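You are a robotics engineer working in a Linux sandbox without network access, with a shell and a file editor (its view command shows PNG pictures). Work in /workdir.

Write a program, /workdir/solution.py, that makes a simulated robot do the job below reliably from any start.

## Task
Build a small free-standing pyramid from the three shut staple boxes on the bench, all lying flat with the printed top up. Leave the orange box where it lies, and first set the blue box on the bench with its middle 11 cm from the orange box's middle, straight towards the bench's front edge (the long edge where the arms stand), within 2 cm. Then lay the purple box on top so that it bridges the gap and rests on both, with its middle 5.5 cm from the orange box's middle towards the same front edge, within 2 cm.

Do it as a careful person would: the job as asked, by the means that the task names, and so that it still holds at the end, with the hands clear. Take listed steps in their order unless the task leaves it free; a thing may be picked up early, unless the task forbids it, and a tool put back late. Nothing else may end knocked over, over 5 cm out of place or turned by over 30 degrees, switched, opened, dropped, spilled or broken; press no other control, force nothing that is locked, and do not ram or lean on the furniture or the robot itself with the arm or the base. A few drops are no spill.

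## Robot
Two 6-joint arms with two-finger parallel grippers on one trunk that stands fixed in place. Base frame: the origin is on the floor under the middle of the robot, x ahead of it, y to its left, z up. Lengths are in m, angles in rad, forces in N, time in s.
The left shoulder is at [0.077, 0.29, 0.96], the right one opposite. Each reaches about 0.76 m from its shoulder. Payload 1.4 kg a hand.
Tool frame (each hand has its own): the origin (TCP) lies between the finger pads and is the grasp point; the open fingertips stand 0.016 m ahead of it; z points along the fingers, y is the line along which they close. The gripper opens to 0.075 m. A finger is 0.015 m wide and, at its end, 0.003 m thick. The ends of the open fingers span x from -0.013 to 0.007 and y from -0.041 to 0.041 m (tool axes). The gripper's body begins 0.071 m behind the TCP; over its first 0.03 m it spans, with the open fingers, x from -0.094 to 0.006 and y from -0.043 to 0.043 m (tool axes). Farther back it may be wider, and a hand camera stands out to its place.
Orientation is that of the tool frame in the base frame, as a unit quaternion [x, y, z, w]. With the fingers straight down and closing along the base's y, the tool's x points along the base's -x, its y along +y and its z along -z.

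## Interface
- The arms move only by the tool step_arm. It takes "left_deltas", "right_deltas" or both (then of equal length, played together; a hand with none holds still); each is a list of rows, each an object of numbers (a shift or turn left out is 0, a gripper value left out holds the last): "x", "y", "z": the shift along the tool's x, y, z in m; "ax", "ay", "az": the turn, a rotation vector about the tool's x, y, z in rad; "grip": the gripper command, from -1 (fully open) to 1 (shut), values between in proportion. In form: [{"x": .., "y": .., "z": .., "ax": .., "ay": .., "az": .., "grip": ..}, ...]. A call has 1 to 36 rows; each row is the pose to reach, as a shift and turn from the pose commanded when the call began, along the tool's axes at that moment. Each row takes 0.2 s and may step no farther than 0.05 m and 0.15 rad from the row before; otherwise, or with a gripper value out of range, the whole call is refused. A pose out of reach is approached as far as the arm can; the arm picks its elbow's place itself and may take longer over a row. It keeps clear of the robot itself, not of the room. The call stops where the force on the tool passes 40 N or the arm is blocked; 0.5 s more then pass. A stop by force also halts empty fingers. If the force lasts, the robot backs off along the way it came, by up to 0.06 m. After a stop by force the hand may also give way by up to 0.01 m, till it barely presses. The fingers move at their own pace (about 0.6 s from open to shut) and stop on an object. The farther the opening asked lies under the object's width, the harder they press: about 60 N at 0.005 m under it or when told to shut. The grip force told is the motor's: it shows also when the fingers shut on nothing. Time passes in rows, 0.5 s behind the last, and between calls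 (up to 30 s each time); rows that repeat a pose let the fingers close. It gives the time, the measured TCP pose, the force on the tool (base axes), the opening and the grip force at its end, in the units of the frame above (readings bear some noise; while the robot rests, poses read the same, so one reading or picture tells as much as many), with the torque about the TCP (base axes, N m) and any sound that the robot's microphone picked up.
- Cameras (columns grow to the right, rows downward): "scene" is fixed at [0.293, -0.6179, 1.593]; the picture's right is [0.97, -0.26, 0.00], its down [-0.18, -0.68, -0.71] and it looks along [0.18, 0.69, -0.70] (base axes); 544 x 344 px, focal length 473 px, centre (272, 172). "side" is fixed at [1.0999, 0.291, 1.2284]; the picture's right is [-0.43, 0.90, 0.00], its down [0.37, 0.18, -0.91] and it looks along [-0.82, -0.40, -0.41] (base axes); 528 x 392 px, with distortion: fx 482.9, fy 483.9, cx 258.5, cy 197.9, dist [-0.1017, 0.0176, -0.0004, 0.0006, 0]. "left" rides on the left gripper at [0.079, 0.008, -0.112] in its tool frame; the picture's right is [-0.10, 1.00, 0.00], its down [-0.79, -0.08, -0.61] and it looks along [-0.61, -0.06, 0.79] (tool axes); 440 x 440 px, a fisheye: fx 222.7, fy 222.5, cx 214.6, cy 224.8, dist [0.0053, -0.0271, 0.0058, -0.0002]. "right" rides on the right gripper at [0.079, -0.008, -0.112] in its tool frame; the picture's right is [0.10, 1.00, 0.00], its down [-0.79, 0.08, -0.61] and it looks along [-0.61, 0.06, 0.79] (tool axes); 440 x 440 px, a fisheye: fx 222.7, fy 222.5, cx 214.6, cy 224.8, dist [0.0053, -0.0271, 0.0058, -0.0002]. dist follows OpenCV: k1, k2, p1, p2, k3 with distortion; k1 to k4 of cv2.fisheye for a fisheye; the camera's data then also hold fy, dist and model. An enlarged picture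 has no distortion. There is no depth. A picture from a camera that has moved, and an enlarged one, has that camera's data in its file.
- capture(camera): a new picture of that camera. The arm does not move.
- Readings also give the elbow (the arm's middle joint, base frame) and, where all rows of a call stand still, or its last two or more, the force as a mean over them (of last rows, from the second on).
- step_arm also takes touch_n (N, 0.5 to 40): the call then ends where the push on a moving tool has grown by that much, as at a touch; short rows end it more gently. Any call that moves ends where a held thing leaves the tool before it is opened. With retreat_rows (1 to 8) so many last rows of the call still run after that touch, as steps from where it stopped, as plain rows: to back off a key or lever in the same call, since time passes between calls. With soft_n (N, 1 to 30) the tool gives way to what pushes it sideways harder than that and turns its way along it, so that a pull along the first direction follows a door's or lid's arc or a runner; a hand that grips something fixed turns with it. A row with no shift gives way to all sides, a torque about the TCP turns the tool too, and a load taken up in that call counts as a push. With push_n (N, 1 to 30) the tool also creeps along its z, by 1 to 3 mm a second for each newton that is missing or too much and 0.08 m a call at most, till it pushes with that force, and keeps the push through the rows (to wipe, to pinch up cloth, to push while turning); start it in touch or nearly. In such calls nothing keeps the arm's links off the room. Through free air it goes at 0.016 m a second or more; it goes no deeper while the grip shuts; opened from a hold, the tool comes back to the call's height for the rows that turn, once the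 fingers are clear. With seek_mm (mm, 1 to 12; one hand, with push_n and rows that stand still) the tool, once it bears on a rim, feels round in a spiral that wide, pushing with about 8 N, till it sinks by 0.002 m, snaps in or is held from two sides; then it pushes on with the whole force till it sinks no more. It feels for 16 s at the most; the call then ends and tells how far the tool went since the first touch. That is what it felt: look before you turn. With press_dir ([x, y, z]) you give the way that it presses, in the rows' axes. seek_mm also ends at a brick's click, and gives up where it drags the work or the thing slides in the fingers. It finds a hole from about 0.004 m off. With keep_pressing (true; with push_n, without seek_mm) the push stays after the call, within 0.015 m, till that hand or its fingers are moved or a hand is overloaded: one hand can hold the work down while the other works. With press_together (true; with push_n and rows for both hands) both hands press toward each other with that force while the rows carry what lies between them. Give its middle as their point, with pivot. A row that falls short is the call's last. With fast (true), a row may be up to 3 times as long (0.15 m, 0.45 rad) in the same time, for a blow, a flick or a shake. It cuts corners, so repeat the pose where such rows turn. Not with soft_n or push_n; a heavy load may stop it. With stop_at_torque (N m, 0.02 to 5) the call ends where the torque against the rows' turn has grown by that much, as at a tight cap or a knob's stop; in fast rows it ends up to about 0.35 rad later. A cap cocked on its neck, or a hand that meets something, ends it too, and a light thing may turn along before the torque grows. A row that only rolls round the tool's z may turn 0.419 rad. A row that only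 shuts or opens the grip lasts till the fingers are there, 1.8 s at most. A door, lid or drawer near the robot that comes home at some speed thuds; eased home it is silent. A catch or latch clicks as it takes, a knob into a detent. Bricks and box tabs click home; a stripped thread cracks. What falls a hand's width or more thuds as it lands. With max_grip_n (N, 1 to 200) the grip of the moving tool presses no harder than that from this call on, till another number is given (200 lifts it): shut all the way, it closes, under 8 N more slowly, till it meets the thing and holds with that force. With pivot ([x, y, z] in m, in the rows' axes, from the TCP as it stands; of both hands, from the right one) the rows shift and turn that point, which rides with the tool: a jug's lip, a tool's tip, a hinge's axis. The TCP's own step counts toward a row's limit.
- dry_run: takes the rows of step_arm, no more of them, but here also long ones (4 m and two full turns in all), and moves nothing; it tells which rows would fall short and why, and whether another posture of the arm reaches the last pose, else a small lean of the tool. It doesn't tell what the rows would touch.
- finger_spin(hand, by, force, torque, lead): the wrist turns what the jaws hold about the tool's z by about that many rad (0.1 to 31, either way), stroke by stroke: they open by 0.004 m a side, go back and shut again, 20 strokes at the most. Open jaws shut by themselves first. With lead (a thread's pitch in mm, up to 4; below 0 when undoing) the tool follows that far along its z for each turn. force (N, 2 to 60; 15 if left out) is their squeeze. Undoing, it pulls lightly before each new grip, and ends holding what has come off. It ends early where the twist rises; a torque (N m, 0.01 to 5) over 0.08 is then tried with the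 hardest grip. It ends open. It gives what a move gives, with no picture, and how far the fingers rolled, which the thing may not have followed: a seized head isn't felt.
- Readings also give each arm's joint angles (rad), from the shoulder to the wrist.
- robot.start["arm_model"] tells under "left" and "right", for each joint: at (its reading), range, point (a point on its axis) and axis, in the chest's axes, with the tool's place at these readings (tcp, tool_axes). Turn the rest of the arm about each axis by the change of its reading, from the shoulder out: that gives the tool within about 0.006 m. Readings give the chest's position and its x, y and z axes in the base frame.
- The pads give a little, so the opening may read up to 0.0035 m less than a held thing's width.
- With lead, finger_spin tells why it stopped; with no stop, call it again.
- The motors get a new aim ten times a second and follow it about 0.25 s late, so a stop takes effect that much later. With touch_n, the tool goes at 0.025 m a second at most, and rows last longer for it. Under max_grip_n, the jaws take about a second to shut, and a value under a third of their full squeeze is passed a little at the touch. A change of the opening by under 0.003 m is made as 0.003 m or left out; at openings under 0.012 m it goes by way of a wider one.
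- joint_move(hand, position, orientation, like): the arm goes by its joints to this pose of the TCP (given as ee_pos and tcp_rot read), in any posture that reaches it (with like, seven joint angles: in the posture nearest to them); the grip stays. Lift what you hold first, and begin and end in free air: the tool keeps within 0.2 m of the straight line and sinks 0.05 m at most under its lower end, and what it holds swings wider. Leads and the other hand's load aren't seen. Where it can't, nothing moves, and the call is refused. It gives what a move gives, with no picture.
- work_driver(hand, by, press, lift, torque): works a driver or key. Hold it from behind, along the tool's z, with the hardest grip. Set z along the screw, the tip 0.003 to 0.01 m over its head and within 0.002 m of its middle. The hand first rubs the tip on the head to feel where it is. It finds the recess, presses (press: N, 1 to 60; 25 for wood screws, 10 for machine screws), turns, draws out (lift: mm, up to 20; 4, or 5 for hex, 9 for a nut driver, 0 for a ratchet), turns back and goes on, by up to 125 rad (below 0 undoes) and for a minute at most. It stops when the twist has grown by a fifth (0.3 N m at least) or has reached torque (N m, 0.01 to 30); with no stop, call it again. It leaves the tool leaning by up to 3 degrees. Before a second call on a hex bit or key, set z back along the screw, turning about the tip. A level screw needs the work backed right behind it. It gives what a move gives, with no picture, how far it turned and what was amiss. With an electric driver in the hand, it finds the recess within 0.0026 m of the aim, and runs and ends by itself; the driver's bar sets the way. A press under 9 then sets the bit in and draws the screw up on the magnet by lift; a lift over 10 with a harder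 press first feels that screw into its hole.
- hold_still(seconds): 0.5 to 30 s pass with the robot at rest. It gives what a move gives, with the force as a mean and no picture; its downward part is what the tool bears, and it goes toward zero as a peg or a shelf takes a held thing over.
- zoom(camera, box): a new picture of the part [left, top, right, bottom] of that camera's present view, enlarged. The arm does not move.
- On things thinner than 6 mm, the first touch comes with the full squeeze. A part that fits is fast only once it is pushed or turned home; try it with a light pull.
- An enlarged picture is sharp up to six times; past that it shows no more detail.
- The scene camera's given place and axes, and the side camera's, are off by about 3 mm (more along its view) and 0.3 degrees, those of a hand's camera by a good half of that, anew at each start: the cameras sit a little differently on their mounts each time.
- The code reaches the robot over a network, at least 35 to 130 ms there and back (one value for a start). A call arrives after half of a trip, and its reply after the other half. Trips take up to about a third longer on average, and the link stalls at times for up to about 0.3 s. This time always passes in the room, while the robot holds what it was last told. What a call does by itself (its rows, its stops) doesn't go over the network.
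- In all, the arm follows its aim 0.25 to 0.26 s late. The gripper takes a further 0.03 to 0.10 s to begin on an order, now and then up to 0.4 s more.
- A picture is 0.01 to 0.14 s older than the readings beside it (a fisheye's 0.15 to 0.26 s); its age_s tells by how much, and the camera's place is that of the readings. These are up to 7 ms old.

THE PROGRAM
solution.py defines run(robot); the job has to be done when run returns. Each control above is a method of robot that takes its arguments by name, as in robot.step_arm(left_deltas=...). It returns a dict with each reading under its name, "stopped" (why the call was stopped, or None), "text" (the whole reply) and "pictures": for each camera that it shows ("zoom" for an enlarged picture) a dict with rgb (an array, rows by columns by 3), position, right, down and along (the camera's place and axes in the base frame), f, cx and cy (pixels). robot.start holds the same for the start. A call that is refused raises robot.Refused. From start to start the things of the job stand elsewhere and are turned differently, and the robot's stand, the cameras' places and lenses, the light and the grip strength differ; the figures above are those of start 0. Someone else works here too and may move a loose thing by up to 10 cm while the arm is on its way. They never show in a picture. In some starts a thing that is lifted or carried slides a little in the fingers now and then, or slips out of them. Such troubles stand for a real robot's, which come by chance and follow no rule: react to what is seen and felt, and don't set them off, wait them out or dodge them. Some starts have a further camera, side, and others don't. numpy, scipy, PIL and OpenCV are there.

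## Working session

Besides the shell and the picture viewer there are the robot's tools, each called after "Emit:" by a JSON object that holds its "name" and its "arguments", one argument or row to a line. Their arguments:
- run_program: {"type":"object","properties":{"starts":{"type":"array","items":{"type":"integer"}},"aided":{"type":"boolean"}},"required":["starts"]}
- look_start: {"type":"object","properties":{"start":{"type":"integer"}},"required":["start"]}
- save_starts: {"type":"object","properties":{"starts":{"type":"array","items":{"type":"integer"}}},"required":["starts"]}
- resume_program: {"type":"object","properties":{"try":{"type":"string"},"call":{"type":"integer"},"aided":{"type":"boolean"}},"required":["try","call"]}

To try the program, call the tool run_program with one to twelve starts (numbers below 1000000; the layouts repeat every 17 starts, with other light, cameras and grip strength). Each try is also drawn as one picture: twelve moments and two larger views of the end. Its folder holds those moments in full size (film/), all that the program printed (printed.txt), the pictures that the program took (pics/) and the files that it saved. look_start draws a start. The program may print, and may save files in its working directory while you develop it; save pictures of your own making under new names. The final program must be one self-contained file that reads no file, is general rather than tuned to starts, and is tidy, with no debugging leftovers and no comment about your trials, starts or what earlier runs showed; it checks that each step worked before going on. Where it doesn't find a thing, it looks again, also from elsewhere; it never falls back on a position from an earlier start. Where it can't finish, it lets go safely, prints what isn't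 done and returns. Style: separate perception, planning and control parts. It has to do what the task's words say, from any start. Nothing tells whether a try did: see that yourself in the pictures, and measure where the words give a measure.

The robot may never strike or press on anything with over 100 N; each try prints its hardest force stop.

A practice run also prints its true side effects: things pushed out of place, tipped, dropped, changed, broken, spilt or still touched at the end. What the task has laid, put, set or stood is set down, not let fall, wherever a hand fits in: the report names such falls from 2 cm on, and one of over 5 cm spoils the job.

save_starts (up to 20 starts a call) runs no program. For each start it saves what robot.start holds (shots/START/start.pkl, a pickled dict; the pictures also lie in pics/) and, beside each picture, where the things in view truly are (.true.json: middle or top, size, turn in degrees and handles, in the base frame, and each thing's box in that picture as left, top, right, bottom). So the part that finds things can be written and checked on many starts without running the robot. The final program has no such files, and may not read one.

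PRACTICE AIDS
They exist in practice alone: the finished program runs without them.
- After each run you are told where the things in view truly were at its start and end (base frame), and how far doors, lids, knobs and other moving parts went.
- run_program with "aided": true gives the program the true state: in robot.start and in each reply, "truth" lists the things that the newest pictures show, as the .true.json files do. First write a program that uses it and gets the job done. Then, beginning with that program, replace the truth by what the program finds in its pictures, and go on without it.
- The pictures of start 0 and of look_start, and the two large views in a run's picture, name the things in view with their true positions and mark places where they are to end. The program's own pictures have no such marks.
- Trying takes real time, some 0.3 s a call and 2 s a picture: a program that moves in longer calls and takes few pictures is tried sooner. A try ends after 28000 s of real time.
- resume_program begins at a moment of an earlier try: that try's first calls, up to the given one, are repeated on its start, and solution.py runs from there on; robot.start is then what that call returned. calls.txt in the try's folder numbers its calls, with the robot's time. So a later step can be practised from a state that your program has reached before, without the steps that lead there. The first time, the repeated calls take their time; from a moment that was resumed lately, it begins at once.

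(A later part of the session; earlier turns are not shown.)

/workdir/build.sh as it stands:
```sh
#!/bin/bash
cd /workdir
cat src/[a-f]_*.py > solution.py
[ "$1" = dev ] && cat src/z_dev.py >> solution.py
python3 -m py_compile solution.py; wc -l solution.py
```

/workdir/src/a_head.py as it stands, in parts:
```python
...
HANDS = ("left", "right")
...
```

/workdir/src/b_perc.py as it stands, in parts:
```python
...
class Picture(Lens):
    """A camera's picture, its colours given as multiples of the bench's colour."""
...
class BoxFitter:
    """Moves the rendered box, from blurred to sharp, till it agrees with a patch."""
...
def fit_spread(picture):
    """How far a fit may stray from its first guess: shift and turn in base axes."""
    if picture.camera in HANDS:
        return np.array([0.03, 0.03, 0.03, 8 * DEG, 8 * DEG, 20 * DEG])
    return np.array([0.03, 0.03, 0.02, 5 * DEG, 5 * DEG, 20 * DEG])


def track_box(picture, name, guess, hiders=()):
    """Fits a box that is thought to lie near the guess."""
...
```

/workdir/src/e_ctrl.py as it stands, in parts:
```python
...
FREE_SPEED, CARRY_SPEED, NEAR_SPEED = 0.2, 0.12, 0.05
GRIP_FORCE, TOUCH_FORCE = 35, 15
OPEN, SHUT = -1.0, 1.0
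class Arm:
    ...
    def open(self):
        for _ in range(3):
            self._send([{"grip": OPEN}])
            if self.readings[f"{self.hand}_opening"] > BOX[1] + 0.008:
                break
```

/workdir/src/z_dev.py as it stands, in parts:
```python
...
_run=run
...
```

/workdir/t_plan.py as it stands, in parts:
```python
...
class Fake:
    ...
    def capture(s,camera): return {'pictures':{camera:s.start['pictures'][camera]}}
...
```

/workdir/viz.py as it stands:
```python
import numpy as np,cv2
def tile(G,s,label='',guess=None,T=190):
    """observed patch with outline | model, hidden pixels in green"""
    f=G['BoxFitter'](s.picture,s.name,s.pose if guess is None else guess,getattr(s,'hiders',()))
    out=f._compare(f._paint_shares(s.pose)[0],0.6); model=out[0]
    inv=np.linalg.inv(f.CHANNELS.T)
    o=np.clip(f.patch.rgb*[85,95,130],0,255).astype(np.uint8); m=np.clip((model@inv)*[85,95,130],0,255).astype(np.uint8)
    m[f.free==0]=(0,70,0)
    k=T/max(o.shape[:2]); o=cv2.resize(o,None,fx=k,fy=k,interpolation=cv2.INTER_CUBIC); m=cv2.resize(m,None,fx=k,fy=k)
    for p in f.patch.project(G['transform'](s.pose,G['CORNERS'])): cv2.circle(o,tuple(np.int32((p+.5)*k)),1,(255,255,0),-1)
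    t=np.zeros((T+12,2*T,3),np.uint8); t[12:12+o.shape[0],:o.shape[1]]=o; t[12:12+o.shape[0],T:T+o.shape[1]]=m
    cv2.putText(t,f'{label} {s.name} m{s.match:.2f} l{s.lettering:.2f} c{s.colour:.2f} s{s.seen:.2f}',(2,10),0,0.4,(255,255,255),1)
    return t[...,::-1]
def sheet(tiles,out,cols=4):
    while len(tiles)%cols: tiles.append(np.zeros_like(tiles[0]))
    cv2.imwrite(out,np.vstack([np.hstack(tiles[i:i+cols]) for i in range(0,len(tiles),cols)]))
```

```bash
cd /workdir; for s in 5 0; do echo == $s; grep -n -E "shut|touch|NOTE|stopped|slipped|missed" runs/004_start$s/printed.txt | cut -c1-170 | head -14; done; sed -n 7,32p runs/004_start5/printed.txt | cut -c1-150
cat > replay.py <<'E'
import sys,glob,pickle
exec(''.join(open(f).read() for f in sorted(glob.glob('/workdir/src/[a-f]_*.py'))))
import viz
def load(run):
    L,F=pickle.load(open(f'/workdir/runs/{run}/fits.pkl','rb')); return L,F
def pic(L,i):
    c,d,corr=L[i]; d=dict(d); d['rgb']=cv2.imdecode(d['rgb'],1); return Picture(c,d,corr)
def refit(p,name,guess,hiders):
    r=track_box(p,name,guess,hiders); ok=r is not None
    if r is None: r=BoxFitter(p,name,guess,hiders).run(guess,(3.0,1.8,1.1))
    r.hiders=hiders; return r,ok
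if __name__=='__main__':
    T=[]
    for run in sys.argv[1:]:
        L,F=load(run); n=0
        for i,name,guess,hiders,res in F:
            p=pic(L,i)
            if p.camera in HANDS and np.linalg.norm(guess[:3,3]-p.position)<0.26 and n<10:
                r,ok=refit(p,name,guess,hiders); n+=1
                T.append(viz.tile(globals(),r,f'{i}{p.camera[0]} {"ok" if ok else "NO"}',guess))
    viz.sheet(T,'m1.png')
E
python3 replay.py 004_start5 004_start0
```

```text
== 5
17:  t18.1 r move->[324 -332 805] err [-2.8 1.7 0.0][0.3 0.1 0.2] F[-0.7, -0.9, 1.9] op 0.0751 gf 0.1 touch 
21:    NOTE heard: crack
22:  shut 0.0535 23.9 [-3.9, 0.1, 1.6]
23:the fingers missed the blue box
== 0
21:  t20.1 r move->[561 -163 804] err [-0.2 -0.7 0.3][-0.1 0.3 0.1] F[-5.0, -0.9, 0.7] op 0.0749 gf 0.1 touch 
25:    NOTE heard: crack
26:  shut 0.0522 26.9 [-0.1, 1.5, 3.6]
27:the fingers missed the blue box
166:  t120.0 r move->[583 -158 804] err [0.9 2.6 7.8][-0.1 0.0 -0.3] F[-5.4, -0.3, 1.8] op 0.0749 gf 0.0 touch 
222:  t156.6 r move->[564 -159 804] err [-5.3 0.0 6.1][-0.4 0.3 -0.4] F[-4.2, -0.7, 1.4] op 0.0749 gf 0.1 touch 
278:  t193.8 r move->[564 -159 804] err [-0.7 1.6 11.2][0.0 -0.5 0.0] F[-4.7, -1.9, 1.7] op 0.0749 gf 0.1 touch 
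348:  t244.0 r move->[564 -159 804] err [-5.6 -1.3 5.3][-0.0 0.5 0.3] F[-3.6, -1.7, 0.9] op 0.0749 gf 0.1 touch 
TRANSFER ('blue', 'right', 'lean 0', '[0.0 0.0 7.0]', np.False_, False)
  t11.4 l move->[408 302 1059] err [-9.1 -0.7 -0.8][0.7 -1.7 1.1] F[-1.7, -1.1, -0.7] op 0.0751 gf 0.0  
  t13.4 r move->[326 -332 905] err [-1.9 0.7 0.5][-0.1 -0.1 -0.2] F[1.6, 0.5, 0.5] op 0.0751 gf 0.0  
  LOOK ri:b(0.94,0.89,1.0)
      blue [321.7 -333.5 798.3][0.0 0.0 -0.5] lv 0
      E r[3.7 -4.3 1.0][-2.1 -1.9 -0.0]
  t15.5 r move->[322 -334 841] err [-1.8 0.9 0.6][-0.2 -0.5 0.2] F[-0.2, 1.1, 1.2] op 0.0751 gf 0.1  
  LOOK ri:b(0.93,0.87,1.0)
      blue [324.2 -331.8 798.4][0.0 0.0 -0.5] lv 0 in r tool [-1.1 -0.2 42.3]
      E r[5.8 -3.5 -0.3][-1.8 -3.0 -0.0]
  t18.1 r move->[324 -332 805] err [-2.8 1.7 0.0][0.3 0.1 0.2] F[-0.7, -0.9, 1.9] op 0.0751 gf 0.1 touch 
  LOOK ri:b(0.88,0.83,1.0)
      blue [324.5 -332.1 798.4][0.0 0.0 -0.0] lv 0 in r tool [-2.9 -0.1 7.2]
      E r[5.9 -5.3 -0.2][-2.7 -3.0 -0.0]
    NOTE heard: crack
  shut 0.0535 23.9 [-3.9, 0.1, 1.6]
the fingers missed the blue box
  open 0.0751 [-1.4, -1.2, -1.5]
  open 0.0751 [-2.2, 0.5, 1.2]
  t24.4 r move->[322 -331 840] err [-2.2 -0.5 -6.2][0.1 1.1 -0.1] F[-0.2, -0.1, -2.1] op 0.0751 gf 0.0  
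  t26.1 r move->[322 -331 935] err [5.7 -2.7 -1.5][0.0 -0.2 0.1] F[0.3, 0.5, -2.0] op 0.0751 gf 0.0  
  LOOK sc:o(0.96,0.86,1.0) sc:b(0.91,0.88,1.0) sc:p(0.92,0.81,1.0) ri:b(0.83,0.70,1.0) ri:o(0.95,0.86,1.0) le:p(0.95,0.87,0.9) le:o(0.97,0.87,0.8) le:
      blue [325.3 -332.3 798.3][0.0 -0.0 -1.4] lv 0
      orange [459.5 30.2 798.4][-0.0 0.2 -0.1] lv 0
      purple [305.4 193.0 798.3][0.3 0.1 0.0] lv 0
      E l[1.9 -4.7 -0.7][0.4 0.6 -0.5] r[5.8 -0.0 4.1][-2.3 -2.3 -0.0]
```

View /workdir/m1.png

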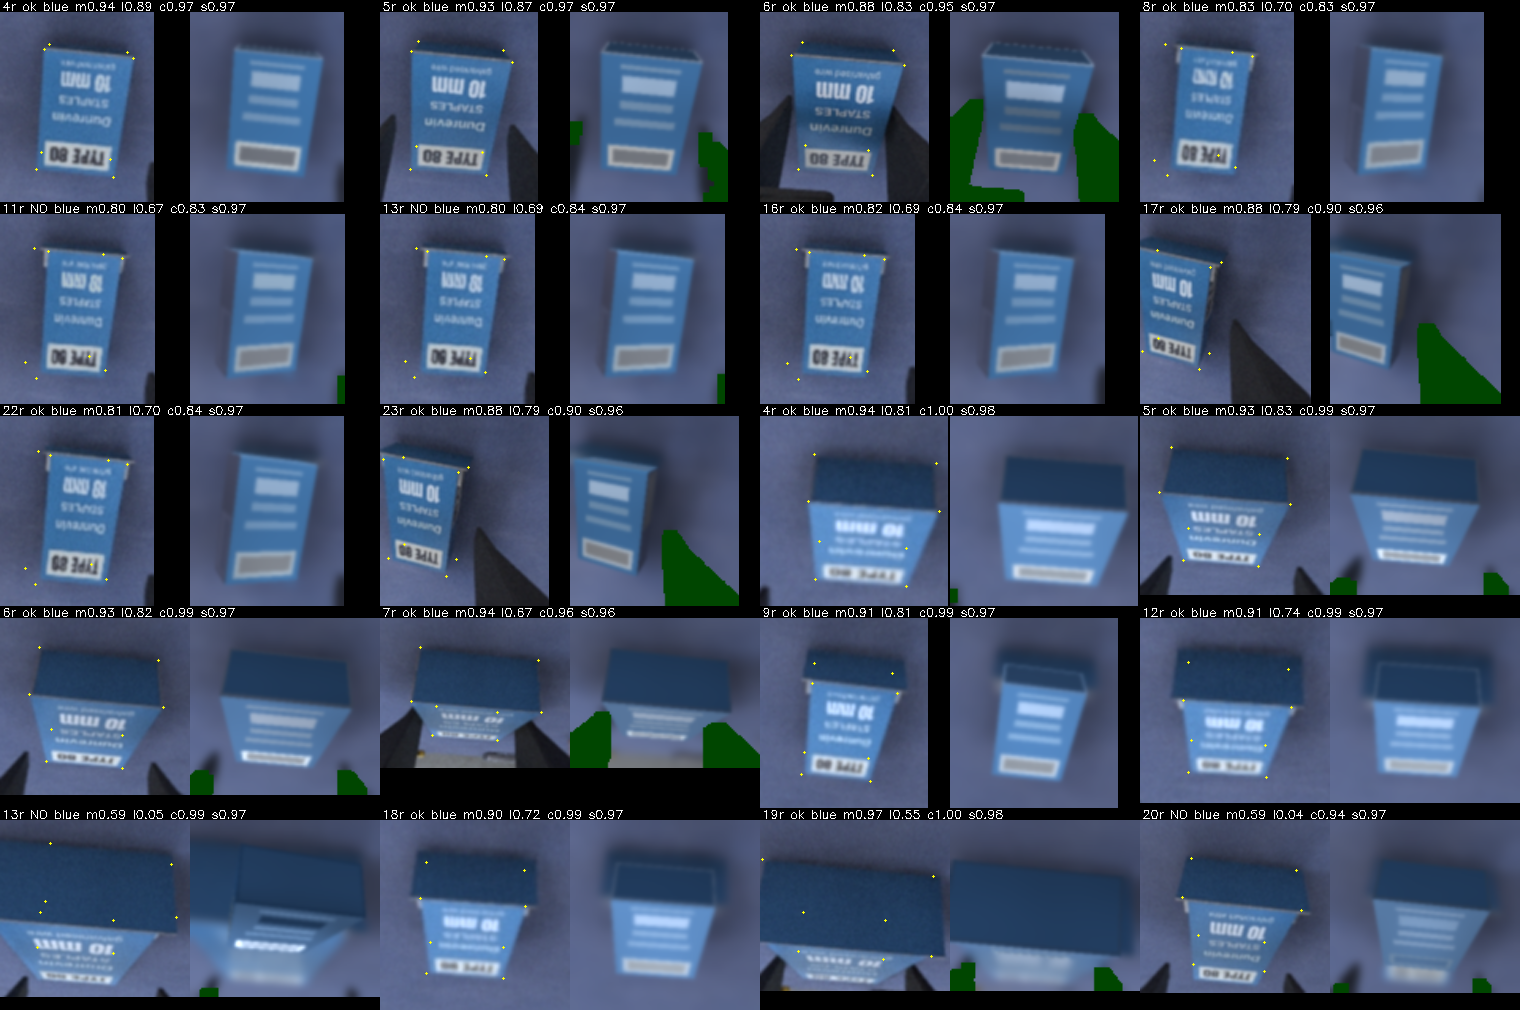

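```bash
cd /workdir; sed -n 1,16p runs/004_start5/calls.txt; sed -n 8,20p runs/004_start0/calls.txt; cat > solution.py <<'E'
import numpy as np
def run(robot):
    h='right'
    def rep(tag,r):
        print(tag,'t',r['time_s'],'op',r[h+'_opening'],'gf',r[h+'_grasp_force'],'F',r[h+'_force'],'z',r[h+'_ee_pos'][2],r['stopped'],[l for l in r['text'].split('\n') if not l.startswith(('time_s','left','right','chest'))])
        return 'crack' in r['text']
    for F in (4,6,8,10,12,14,16,18,20,23,26,30):
        if rep(f'shut {F}',robot.step_arm(right_deltas=[{'grip':1}],max_grip_n=F)): break
        if rep(f'  hold',robot.step_arm(right_deltas=[{'grip':1}]*3)): break
        if F<=12:
            rep('  lift',robot.step_arm(right_deltas=[{'z':-0.004*i} for i in range(1,6)]))
            r=robot.capture(camera='side'); print('   ',[(t['centre'],t['tilt']) for t in r['truth'] if t['name']=='stock staple box' and t['centre'][1]<-0.2])
            rep('  down',robot.step_arm(right_deltas=[{'z':0.004*i} for i in range(1,6)]))
        robot.step_arm(right_deltas=[{'grip':-1}])
E
```

```text
1 0.1 s capture
2 0.3 s capture
3 0.4 s capture
4 0.6 s capture
5 11.4 s step_arm
6 13.4 s step_arm
7 13.5 s capture
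8 15.5 s step_arm
9 15.6 s capture
10 18.1 s step_arm
11 18.2 s capture
12 19.7 s step_arm
13 20.5 s step_arm
14 21.4 s step_arm
15 22.4 s step_arm
16 24.4 s step_arm
8 16.1 s step_arm
9 16.2 s capture
10 17.5 s step_arm
11 17.5 s capture
12 20.1 s step_arm
13 20.1 s capture
14 21.4 s step_arm
15 22.2 s step_arm
16 22.9 s step_arm
17 23.9 s step_arm
18 25.8 s step_arm
19 27.4 s step_arm
20 27.4 s capture
```

Emit:
{"name": "resume_program", "arguments": {
  "try": "004_start5",
  "call": 11,
  "aided": true
}}

```text
start 5: the program ran to its end; ended at 83 s after 51 calls; force stops 0; side effects: stockmm broken; picture: runs/005_start5/film.png
truly, at the start (base frame, m): stock staple box middle [0.323, -0.328, 0.795], turned -90.0 degrees; main bench top [0.71, -0.46, 0.78], turned -90.0 degrees; stock staple box middle [0.302, 0.198, 0.795], turned -90.0 degrees; stock staple box flap middle [0.275, -0.328, 0.798], turned to -0.0 degrees (shut 0.0, open 90.0); stock staple box flap middle [0.254, 0.198, 0.798], turned to -0.0 degrees (shut 0.0, open 90.0); stock staple box flap middle [0.41, 0.034, 0.798], turned to -0.0 degrees (shut 0.0, open 90.0); stock staple box middle [0.458, 0.034, 0.795], turned -90.0 degrees; staple strip middle [0.613, -0.405, 0.783], turned 143.0 degrees; staple strip middle [0.579, -0.452, 0.783], turned 172.0 degrees; staple strip middle [0.585, -0.464, 0.788], turned -155.0 degrees; staple strip middle [0.596, -0.475, 0.789], turned -153.0 degrees; staple strip middle [0.623, -0.463, 0.783], turned 172.0 degrees; staple strip middle [0.61, -0.485, 0.783], turned 177.0 degrees; staple strip middle [0.596, -0.509, 0.783], turned -174.0 degrees
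truly, at the end (base frame, m): stock staple box middle [0.328, -0.328, 0.795], turned -90.0 degrees; main bench top [0.71, -0.46, 0.78], turned -90.0 degrees; stock staple box middle [0.302, 0.198, 0.795], turned -90.0 degrees; stock staple box flap middle [0.28, -0.328, 0.798], turned to -0.0 degrees (shut 0.0, open 90.0); staple strip middle [0.579, -0.452, 0.783], turned 172.0 degrees; staple strip middle [0.585, -0.464, 0.788], turned -155.0 degrees; staple strip middle [0.613, -0.405, 0.783], turned 143.0 degrees; stock staple box flap middle [0.254, 0.198, 0.798], turned to -0.0 degrees (shut 0.0, open 90.0); staple strip middle [0.596, -0.475, 0.789], turned -153.0 degrees; staple strip middle [0.596, -0.509, 0.783], turned -174.0 degrees; staple strip middle [0.61, -0.485, 0.783], turned 177.0 degrees; staple strip middle [0.623, -0.463, 0.783], turned 172.0 degrees; staple strip middle [0.608, -0.523, 0.787], turned -135.0 degrees; magazine cover middle [0.595, 0.507, 0.813], slid to 0.0 (shut 0.0, open 0.095); stock staple box flap middle [0.41, 0.034, 0.798], turned to -0.0 degrees (shut 0.0, open 90.0); stapler trigger middle [0.629, 0.466, 0.803], turned to -0.0 degrees (shut 0.0, open 17.0)
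truly, parts that move: stock staple box flap turns from 0 (shut) to 90 (open) degrees: -0 at the start, -0 to -0 on the way, -0 at the end; stock staple box flap turns from 0 (shut) to 90 (open) degrees: -0 at the start, -0 to -0 on the way, -0 at the end; stock staple box flap turns from 0 (shut) to 90 (open) degrees: -0 at the start, -0 to -0 on the way, -0 at the end; magazine cover slides from 0 (shut) to 95 (open) mm: 0 at the start, 0 to 0 on the way, 0 at the end; stapler trigger turns from 0 (shut) to 17 (open) degrees: -0 at the start, -0 to -0 on the way, -0 at the end; orange stapler catch slides from 0 (shut) to 10 (open) mm: -0 at the start, -0 to -0 on the way, -0 at the end; stock staple box flap turns from 0 (shut) to 90 (open) degrees: -0 at the start, -0 to -0 on the way, -0 at the end; stock staple box flap turns from 0 (shut) to 90 (open) degrees: -0 at the start, -0 to -0 on the way, -0 at the end
shut 4 t 19.8 op 0.0635 gf 3.0 F [-2.9, -0.8, 1.4] z 0.8046 None []
  hold t 21.1 op 0.0635 gf 3.0 F [-2.2, 0.5, 2.1] z 0.8046 None []
  lift t 22.9 op 0.0635 gf 2.6 F [2.0, -0.4, -2.5] z 0.8184 None []
    [([0.319, -0.329, 0.808], 1)]
  down t 24.6 op 0.0635 gf 3.0 F [1.2, -0.5, 1.4] z 0.8065 None []
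shut 6 t 27.9 op 0.0624 gf 6.5 F [-0.1, -0.6, 1.0] z 0.8047 None []
  hold t 29.2 op 0.0624 gf 5.6 F [0.9, -0.8, 1.4] z 0.8046 None []
  lift t 30.8 op 0.0624 gf 6.3 F [0.6, -0.5, -2.4] z 0.8187 None []
    [([0.32, -0.329, 0.809], 1)]
  down t 32.8 op 0.0624 gf 6.5 F [0.7, -0.5, 1.7] z 0.8066 None []
shut 8 t 35.4 op 0.0621 gf 9.5 F [0.2, -0.2, 0.9] z 0.8061 None []
  hold t 36.6 op 0.0621 gf 9.9 F [-1.2, 0.8, 0.7] z 0.8061 None []
  lift t 38.2 op 0.0621 gf 9.7 F [-0.1, -0.3, -2.4] z 0.8186 None []
    [([0.32, -0.329, 0.807], 1)]
  down t 40.0 op 0.0621 gf 9.4 F [-0.9, -0.5, 0.7] z 0.808 None []
shut 10 t 42.6 op 0.0621 gf 8.9 F [-0.8, -0.3, 1.4] z 0.8077 None []
  hold t 44.0 op 0.0621 gf 9.3 F [0.4, -0.5, 0.8] z 0.8077 None []
  lift t 45.6 op 0.0621 gf 9.0 F [3.9, -1.0, -2.9] z 0.8203 None []
    [([0.321, -0.328, 0.806], 2)]
  down t 47.4 op 0.0621 gf 9.6 F [0.7, 0.1, 4.7] z 0.8098 None []
shut 12 t 50.0 op 0.0621 gf 8.9 F [2.8, -0.7, 1.4] z 0.8052 None []
  hold t 51.2 op 0.0621 gf 8.8 F [2.7, -1.1, 1.8] z 0.8052 None []
  lift t 52.9 op 0.0621 gf 9.3 F [0.7, -1.0, -1.5] z 0.8201 None []
    [([0.322, -0.328, 0.809], 1)]
  down t 54.6 op 0.0621 gf 9.5 F [0.5, -1.1, 1.2] z 0.8062 None []
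shut 14 t 57.4 op 0.0618 gf 10.8 F [-0.8, -0.5, 0.7] z 0.8058 None []
  hold t 58.6 op 0.0618 gf 11.9 F [-1.0, -0.8, 0.7] z 0.8058 None []
shut 16 t 61.3 op 0.0616 gf 13.3 F [-0.4, 0.0, 1.1] z 0.8058 None []
  hold t 62.5 op 0.0616 gf 13.6 F [-1.4, 0.1, 1.0] z 0.8058 None []
shut 18 t 65.2 op 0.0616 gf 14.7 F [-0.2, 0.1, 1.2] z 0.8057 None []
  hold t 66.4 op 0.0616 gf 14.5 F [-0.4, 0.0, 1.6] z 0.8057 None []
shut 20 t 69.2 op 0.0616 gf 16.1 F [0.0, -1.1, 2.5] z 0.8058 None []
  hold t 70.4 op 0.0613 gf 15.7 F [-1.0, -0.9, 1.3] z 0.8058 None []
shut 23 t 72.8 op 0.0608 gf 16.5 F [-0.3, -0.7, 1.9] z 0.8058 None []
  hold t 74.1 op 0.0586 gf 18.8 F [-0.8, -0.4, 1.2] z 0.8058 None []
shut 26 t 76.7 op 0.057 gf 20.6 F [-1.1, -0.7, 1.5] z 0.8057 None []
  hold t 77.9 op 0.0543 gf 21.6 F [-0.1, -0.5, 0.1] z 0.8057 None []
shut 30 t 80.6 op 0.0532 gf 28.7 F [-3.1, 0.4, 2.4] z 0.8055 None []
  hold t 81.8 op 0.0497 gf 29.7 F [-3.5, -0.8, 2.6] z 0.8055 None []
```

```bash
cd /workdir; sed -i 's/GRIP_FORCE, TOUCH_FORCE = 35, 15/GRIP_FORCE, TOUCH_FORCE = 7.5, 9/' src/e_ctrl.py; sed -i 's/return np.array(\[0.03, 0.03, 0.03, 8 \* DEG, 8 \* DEG, 20 \* DEG\])/return np.array([0.03, 0.03, 0.03, 5 * DEG, 5 * DEG, 20 * DEG])/' src/b_perc.py
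python3 - <<'E'
s=open('/workdir/src/z_dev.py').read()
s=s.replace('''def run(robot):
    try: _run(robot)
    finally: _pk.dump((_LOG,_FITS),open('fits.pkl','wb'))
''','''import builtins as _b
_OUT=[]
def print(*a):
    l=' '.join(map(str,a)); _OUT.append(l)
    if not l.startswith((' ','SURVEY','TRANSFER')): _b.print(l)
def run(robot):
    try: _run(robot)
    finally:
        _pk.dump((_LOG,_FITS),open('fits.pkl','wb')); open('log.txt','w').write('\\n'.join(_OUT)+'\\n')
''')
open('/workdir/src/z_dev.py','w').write(s)
E
./build.sh dev
```

```text
1222 solution.py
```

Emit:
{"name": "run_program", "arguments": {
  "starts": [0]
}}

```text
start 0: the program crashed; ended at 61 s after 56 calls; force stops 0; side effects: stockmm is still touched; picture: runs/006_start0/film.png
truly, at the start (base frame, m): stock staple box middle [0.56, -0.164, 0.795], turned -90.0 degrees; main bench top [0.81, -0.46, 0.78], turned -90.0 degrees; stock staple box middle [0.539, 0.165, 0.795], turned -90.0 degrees; stock staple box flap middle [0.491, 0.165, 0.798], turned to -0.0 degrees (shut 0.0, open 90.0); seat wadding middle [0.329, -0.779, 0.841], its own corners [[0.405, -0.63, 0.852], [0.231, -0.9, 0.854], [0.231, -0.957, 0.829], [0.442, -0.611, 0.829]], 86% lying open; stock staple box flap middle [0.634, 0.049, 0.798], turned to -0.0 degrees (shut 0.0, open 90.0); stock staple box flap middle [0.512, -0.164, 0.798], turned to -0.0 degrees (shut 0.0, open 90.0); stock staple box middle [0.682, 0.049, 0.795], turned -90.0 degrees
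truly, at the end (base frame, m): stock staple box middle [0.569, 0.046, 0.795], turned -89.0 degrees; main bench top [0.81, -0.46, 0.78], turned -90.0 degrees; stock staple box middle [0.536, 0.166, 0.799], turned -90.0 degrees; stock staple box flap middle [0.488, 0.166, 0.803], turned to -0.0 degrees (shut 0.0, open 90.0); stock staple box flap middle [0.521, 0.045, 0.798], turned to -0.0 degrees (shut 0.0, open 90.0); stock staple box flap middle [0.634, 0.049, 0.798], turned to -0.0 degrees (shut 0.0, open 90.0); stock staple box middle [0.682, 0.049, 0.795], turned -90.0 degrees; magazine cover middle [0.695, 0.507, 0.813], slid to 0.0 (shut 0.0, open 0.095); air stapler middle [0.746, 0.515, 0.803], turned 88.0 degrees; staple strip middle [0.713, -0.405, 0.783], turned 143.0 degrees; staple strip middle [0.679, -0.452, 0.783], turned 172.0 degrees; staple strip middle [0.685, -0.464, 0.788], turned -155.0 degrees
truly, parts that move: stock staple box flap turns from 0 (shut) to 90 (open) degrees: -0 at the start, -0 to -0 on the way, -0 at the end; stock staple box flap turns from 0 (shut) to 90 (open) degrees: -0 at the start, -0 to -0 on the way, -0 at the end; stock staple box flap turns from 0 (shut) to 90 (open) degrees: -0 at the start, -0 to -0 on the way, -0 at the end; magazine cover slides from 0 (shut) to 95 (open) mm: 0 at the start, 0 to 0 on the way, 0 at the end; stapler trigger turns from 0 (shut) to 17 (open) degrees: -0 at the start, -0 to -0 on the way, -0 at the end; stock staple box flap turns from 0 (shut) to 90 (open) degrees: -0 at the start, -0 to -0 on the way, -0 at the end; stock staple box flap turns from 0 (shut) to 90 (open) degrees: -0 at the start, -0 to -0 on the way, -0 at the end; stock staple box flap turns from 0 (shut) to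 90 (open) degrees: -0 at the start, -0 to -0 on the way, -0 at the end
Traceback (most recent call last):
  File "solution.py", line 1220, in run
    try: _run(robot)
         ~~~~^^^^^^^
  File "solution.py", line 1167, in run
    Job(robot).build()
    ~~~~~~~~~~~~~~~~^^
  File "solution.py", line 1160, in build
    self.place(transfer)
    ~~~~~~~~~~^^^^^^^^^^
  File "solution.py", line 1125, in place
    self.carry(transfer, planner.staging(transfer))
    ~~~~~~~~~~^^^^^^^^^^^^^^^^^^^^^^^^^^^^^^^^^^^^^
  File "solution.py", line 1105, in carry
    for leg in self.planner.carry_legs(transfer.name, end):
               ~~~~~~~~~~~~~~~~~~~~~~~^^^^^^^^^^^^^^^^^^^^
  File "solution.py", line 900, in carry_legs
    return [moved(pose, (z - pose[2, 3]) * UP) for pose, z in legs] + [end] * (blocked[-1] < 40 or end[2, 3] < high - 0.005)
                                                                      ~~~~~~^~~~~~~~~~~~~~~~~~~~~~~~~~~~~~~~~~~~~~~~~~~~~~~~
TypeError: can't multiply sequence by non-int of type 'numpy.bool'
```

```bash
cd /workdir && ls && wc -l src/*.py && cat src/a_head.py src/d_plan.py
```

```text
R.pkl
__pycache__
build.sh
col.py
devutil.py
kin.py
m1.png
m2.png
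mont.py
pics
replay.py
runs
shots
solution.py
src
start0
summ.py
t2.py
t_perc.py
t_plan.py
tex.py
tex2.py
viz.py
   78 src/a_head.py
  399 src/b_perc.py
  208 src/c_world.py
  243 src/d_plan.py
   78 src/e_ctrl.py
  161 src/f_job.py
   55 src/z_dev.py
 1222 total
"""Build a pyramid of three staple boxes: blue in front of orange, purple across both.

The file has four parts: perception (pictures to box poses), planning (which hand, which
grasp, which way), control (arm and gripper moves) and the job that ties them together.
Poses are 4 x 4 matrices in the base frame. A box's x runs along its length towards the
label and its z out of its printed top. Lengths are in m and angles in rad.
"""
from dataclasses import dataclass

import cv2
import numpy as np
from scipy.optimize import least_squares
from scipy.spatial.transform import Rotation

BOX = np.array([0.098, 0.064, 0.030])
HALF = BOX / 2
CORNERS = HALF * [(x, y, z) for x in (-1, 1) for y in (-1, 1) for z in (-1, 1)]
NAMES = ("orange", "blue", "purple")
HANDS = ("left", "right")
UP = np.array([0.0, 0.0, 1.0])
DEG = np.pi / 180


class Trouble(Exception):
    """A step did not work out; the job looks again and starts that step anew."""


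# ======================================================================================
# Geometry
# ======================================================================================

def rotation(vector):
    return cv2.Rodrigues(np.asarray(vector, float))[0]


def rotation_vector(matrix):
    return Rotation.from_matrix(matrix).as_rotvec()


def make_pose(position=(0, 0, 0), axes=np.eye(3)):
    pose = np.eye(4)
    pose[:3, :3], pose[:3, 3] = axes, position
    return pose


def flat_pose(position, yaw):
    return make_pose(position, rotation(yaw * UP))


def inverse(pose):
    return make_pose(-pose[:3, :3].T @ pose[:3, 3], pose[:3, :3].T)


def transform(pose, points):
    return points @ pose[:3, :3].T + pose[:3, 3]


def moved(pose, shift, turn=(0, 0, 0)):
    """The pose shifted, and turned about its own origin, both in base axes."""
    return make_pose(pose[:3, 3] + shift, rotation(turn) @ pose[:3, :3])


def difference(pose, origin):
    """The shift and turn, as six numbers, with which `moved` takes origin to pose."""
    return np.r_[pose[:3, 3] - origin[:3, 3], rotation_vector(pose[:3, :3] @ origin[:3, :3].T)]


def yaw_of(pose):
    return np.arctan2(pose[1, 0], pose[0, 0])


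def tilt_of(pose):
    return np.arccos(np.clip(pose[2, 2], -1, 1))


def unit(vector):
    return vector / np.linalg.norm(vector, axis=-1, keepdims=True)


# ======================================================================================
# Planning
# ======================================================================================

BLUE_OFFSET, PURPLE_OFFSET = 0.11, 0.055    # from the orange box towards the front edge
GRASP_HEIGHT = 0.007                        # of the grasp point over the box's middle
BACK_OFF = 0.10                             # along the fingers, from a grasp to the first look
CARRY_HEIGHT, HOP_HEIGHT = 0.018, 0.012     # of a carried box over the bench, and over a box
HALF_TURN = flat_pose((0, 0, 0), np.pi)
# Balls (middle in the tool frame, radius) round the open fingers and the hand's camera.
HAND_BALLS = [((0, side * 0.041, 0.008), 0.007) for side in (-1, 1)] + [
    ((-0.015, side * 0.046, -0.015), 0.010) for side in (-1, 1)] + [((0.079, 0, -0.112), 0.022)]


class Chain:
    """An arm's kinematics, from the robot's own description of its joints."""

    def __init__(self, start, hand):
        model = start["arm_model"][hand]
        chest = make_pose(start["chest position"], np.array(start["chest axes"]).T)
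        live = np.linalg.norm(model["axis"], axis=1) > 0.5
        self.home, self.limits = np.array(model["at"])[live], np.array(model["range"])[live]
        self.points = transform(chest, np.array(model["point"])[live])
        self.axes = unit(np.array(model["axis"])[live] @ chest[:3, :3].T)
        self.tool = chest @ make_pose(model["tcp"], Rotation.from_matrix(np.array(model["tool_axes"]).T).as_matrix())
        self.span = np.linalg.norm(np.diff(self.points[1:4], axis=0), axis=1).sum()

    def forward(self, angles):
        """The tool's pose, and each joint's point and axis."""
        frame, points, axes = np.eye(4), [], []
        for point, axis, angle in zip(self.points, self.axes, angles - self.home):
            points.append(transform(frame, point))
            axes.append(frame[:3, :3] @ axis)
            turn = rotation(axis * angle)
            frame = frame @ make_pose(point - turn @ point, turn)
        return frame @ self.tool, np.array(points), np.array(axes)

    def skeleton(self, pose, slack=0.0):
        """The joints' points and the tool's at a pose; None unless it is in reach with that slack."""
        angles, weights, last = self.home, np.repeat((1, 0.2), 3), np.inf
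        for _ in range(40):
            tool, points, axes = self.forward(angles)
            error = difference(pose, tool) * weights
            size = np.linalg.norm(error)
            if size < 5e-4:
                stretched = np.linalg.norm(points[3] - points[1]) > self.span - slack
                at_limit = np.abs(angles[:, None] - self.limits).min() < 6 * slack
                return None if stretched or at_limit else np.vstack([points[1:], tool[:3, 3]])
            if abs(last - size) < 1e-4:
                break
            jacobian = np.c_[np.cross(axes, tool[:3, 3] - points), axes].T * weights[:, None]
            step = jacobian.T @ np.linalg.solve(jacobian @ jacobian.T + 1e-4 * np.eye(6), error)
            angles, last = np.clip(angles + step * min(1, 0.5 / np.abs(step).max()), *self.limits.T), size
        return None


def tool_axes(yaw, lean):
    """Fingers down and closing across the heading `yaw`, then leaned forward by `lean`."""
    return rotation(yaw * UP) @ rotation([0, -lean, 0]) @ np.diag([-1.0, 1.0, -1.0])


def backed_off(tool, distance):
    return moved(tool, -distance * tool[:3, 2])


def footprint(pose, margin=0.0):
    corners = (HALF[:2] + margin) * [(1, 1), (-1, 1), (-1, -1), (1, -1)]
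    return np.float32(transform(pose, np.c_[corners, np.zeros(4)])[:, :2])


def overlap(pose, other, margin=0.0):
    """The area that two boxes share as seen from above, the first grown by the margin."""
    return cv2.intersectConvexConvex(footprint(pose, margin) * 1000, footprint(other) * 1000)[0] * 1e-6


def level_distance(pose, other):
    return np.linalg.norm(pose[:2, 3] - other[:2, 3])


def hand_fits(tool, obstacles, bench):
    for middle, radius in HAND_BALLS:
        point = transform(tool, np.array(middle))
        gaps = [np.linalg.norm(np.maximum(np.abs(transform(inverse(box), point)) - HALF, 0)) for box in obstacles]
        if min(gaps + [point[2] - bench.height]) < radius:
            return False
    return True


def arm_gap(first, second):
    """The least distance between two arms' skeletons."""
    a, b = (np.linspace(s[:-1], s[1:], 6).reshape(-1, 3) for s in (first, second))
    return np.linalg.norm(a[:, None] - b, axis=-1).min()


@dataclass
class Transfer:
    """One box to be moved: to its place in the pyramid, or else to a spot on the bench."""
    name: str
    hand: str
    grasp: np.ndarray           # the tool's pose in the box's frame
    turned: bool                # whether the box ends with its label towards the robot
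    spot: np.ndarray = None


class Planner:
    def __init__(self, world, arms):
        self.world, self.arms = world, arms

    def others(self, name):
        return [pose for other, pose in self.world.boxes.items() if other != name]

    def goal(self, name):
        """A box's place in the pyramid, reckoned from where the orange box lies now."""
        bench, orange = self.world.bench, self.world.boxes["orange"]
        if name == "purple":
            offset, level = PURPLE_OFFSET, 1
        else:
            orange_reach = np.abs(bench.front @ orange[:3, :2]) @ HALF[:2]
            offset, level = max(BLUE_OFFSET, orange_reach + HALF[0] + 0.01), 0
        position = np.r_[(orange[:3, 3] + offset * bench.front)[:2], bench.level_z(level)]
        return flat_pose(position, np.arctan2(-bench.front[1], -bench.front[0]))

    def target(self, transfer):
        place = self.goal(transfer.name) if transfer.spot is None else transfer.spot
        return place @ HALF_TURN if transfer.turned else place

    def in_place(self, name, tolerance):
        boxes, goal = self.world.boxes, self.goal(name)
        if name == "purple":
            rests = self.world.levels.get(name) == 1 and all(
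                overlap(boxes[name], boxes[under]) > 0.1 * BOX[0] * BOX[1] for under in ("orange", "blue"))
        else:
            rests = self.world.levels.get(name) == 0
        straight = abs(boxes[name][:3, 0] @ goal[:3, 0]) > np.cos(15 * DEG)
        return rests and straight and level_distance(boxes[name], goal) < tolerance

    def unfinished(self):
        """The boxes that are not yet where the task wants them, in the order of their steps."""
        if self.in_place("blue", 0.016) and self.in_place("purple", 0.012):
            return []
        return ["purple"] if self.in_place("blue", 0.010) else ["blue", "purple"]

    def next_transfer(self):
        name = self.unfinished()[0]
        goal, boxes = self.goal(name), self.world.boxes
        if name == "blue":
            in_the_way = overlap(goal, boxes["purple"], 0.012) or overlap(boxes["blue"], boxes["purple"])
            transfer = None if in_the_way else self.transfer_to(name, goal)
            crowded = overlap(goal, boxes["purple"], 0.03) or overlap(boxes["blue"], boxes["purple"], 0.03)
            if transfer is None and crowded:
                return self.transfer_aside("purple")
        else:
            transfer = self.transfer_to(name, goal)
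        return transfer or self.transfer_aside(name)

    def transfer_to(self, name, place, box=None):
        """The most upright, most central grasp with which one hand reaches both box and place."""
        box = self.world.boxes[name] if box is None else box
        height = GRASP_HEIGHT + (0.004 if tilt_of(box) > 5 * DEG else 0)
        options = [(lean + 1500 * abs(shift) + 600 * (0.015 - slack), lean * DEG, shift, slack)
                   for lean in range(0, 56, 5) for shift in (0, -0.012, 0.012, -0.022) for slack in (0.015, 0.005)]
        hands = sorted(HANDS, key=lambda hand: self.arms[hand].distance(box) + self.arms[hand].distance(place))
        for _, lean, shift, slack in sorted(options):
            grasp = make_pose((shift, 0, height), tool_axes(0, lean))
            for hand in hands:
                for turned in (box[0, 0] < 0, box[0, 0] >= 0):
                    held = HALF_TURN @ grasp if turned else grasp
                    if all(self.can_work(hand, name, tool, slack) for tool in (place @ grasp, box @ held)):
                        return Transfer(name, hand, held, turned)
        return None

    def can_work(self, hand, name, tool, slack):
        return hand_fits(tool, self.others(name), self.world.bench) and all(
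            self.arms[hand].skeleton(pose, slack) is not None for pose in (moved(tool, 0.03 * UP), tool))

    def free_spots(self, name, near):
        """Bare places on the bench, clear of the other boxes and of the pyramid, the nearest first."""
        bench, site = self.world.bench, self.goal("blue")
        spots = [make_pose((x, y, bench.level_z(0)), site[:3, :3])
                 for x in np.arange(0.3, 0.62, 0.04) for y in np.arange(-0.44, 0.45, 0.04)]
        cover = np.stack(np.meshgrid(*(np.linspace(-h, h, 15) for h in HALF[:2] + 0.02), [0]), -1).reshape(-1, 3)
        free = [spot for spot in spots if bench.is_bare(transform(spot, cover))
                and not any(overlap(spot, box, 0.04) for box in self.others(name) + [site])]
        return sorted(free, key=lambda spot: level_distance(spot, near))

    def transfer_aside(self, name):
        """A move to a free spot from which the box can later be taken to its place."""
        box, goal = self.world.boxes[name], self.goal(name)
        for spot in self.free_spots(name, make_pose((box[:3, 3] + goal[:3, 3]) / 2 - [0.05, 0, 0]))[:12]:
            transfer = self.transfer_to(name, spot)
            if transfer and self.transfer_to(name, goal, spot):
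                transfer.spot = spot
                return transfer
        return None

    def staging(self, transfer):
        """Where the carried box waits while the cameras take its measure against its place."""
        target = self.target(transfer)
        if transfer.name == "purple" and transfer.spot is None:
            return moved(target, HOP_HEIGHT * UP)
        return moved(target, CARRY_HEIGHT * UP + 0.015 * self.world.bench.front * (transfer.spot is None))

    def carry_legs(self, name, end):
        """The carried box's poses on its way: low over the bench, higher only near other boxes."""
        start, bench = self.world.boxes[name], self.world.bench
        shift, turn = np.split(difference(end, start), 2)
        line = [moved(start, shift * part, turn * part) for part in np.linspace(0, 1, 41)]
        blocked = [k for k, pose in enumerate(line) if any(overlap(pose, box, 0.018) for box in self.others(name))]
        if not blocked:
            return [end]
        first, last = line[max(blocked[0] - 1, 0)], line[min(blocked[-1] + 1, 40)]
        low, high = bench.level_z(0) + CARRY_HEIGHT, bench.level_z(1) + HOP_HEIGHT
        legs = [(first, low)] * (blocked[0] > 1) + [(first, max(high, start[2, 3])), (last, high)]
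        return [moved(pose, (z - pose[2, 3]) * UP) for pose, z in legs] + [end] * (blocked[-1] < 40 or end[2, 3] < high - 0.005)

    def lookout(self, hand, site, busy_poses):
        """A pose from which the hand's camera sees the site from the side, clear of the other arm."""
        arm, other = self.arms[hand], self.arms[other_hand(hand)]
        busy = [s for s in map(other.skeleton, [other.pose, *busy_poses]) if s is not None]
        side, height, best = (1 if hand == "right" else -1), 0.29, (0, None)
        for distance in (0.38, 0.44, 0.50, 0.58, 0.66):
            for bearing in np.array([80, 65, 50, 35]) * DEG * side:
                camera = site - [distance * np.cos(bearing), distance * np.sin(bearing), -height]
                axes = tool_axes(0.65 * bearing, np.arctan2(distance * np.cos(0.35 * bearing), height) - 20 * DEG)
                tool = make_pose(camera - axes @ self.world.mounts[hand][:3, 3], axes)
                skeleton = arm.skeleton(tool, 0.015) if camera[0] > 0.2 and abs(camera[1]) < 0.62 else None
                if skeleton is not None:
                    gap = min((arm_gap(skeleton, s) for s in busy), default=1)
                    if gap > 0.22:
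                        return tool
                    best = max(best, (gap, tool), key=lambda option: option[0])
        return best[1] if best[0] > 0.17 else self.rest(hand)

    def rest(self, hand):
        """A pose high over the bench's edge on the arm's own side."""
        y = self.arms[hand].chain.points[0, 1] * 1.4
        return make_pose((0.3, y, self.world.bench.height + 0.22), tool_axes(0, 0))


def other_hand(hand):
    return HANDS[1 - HANDS.index(hand)]
```

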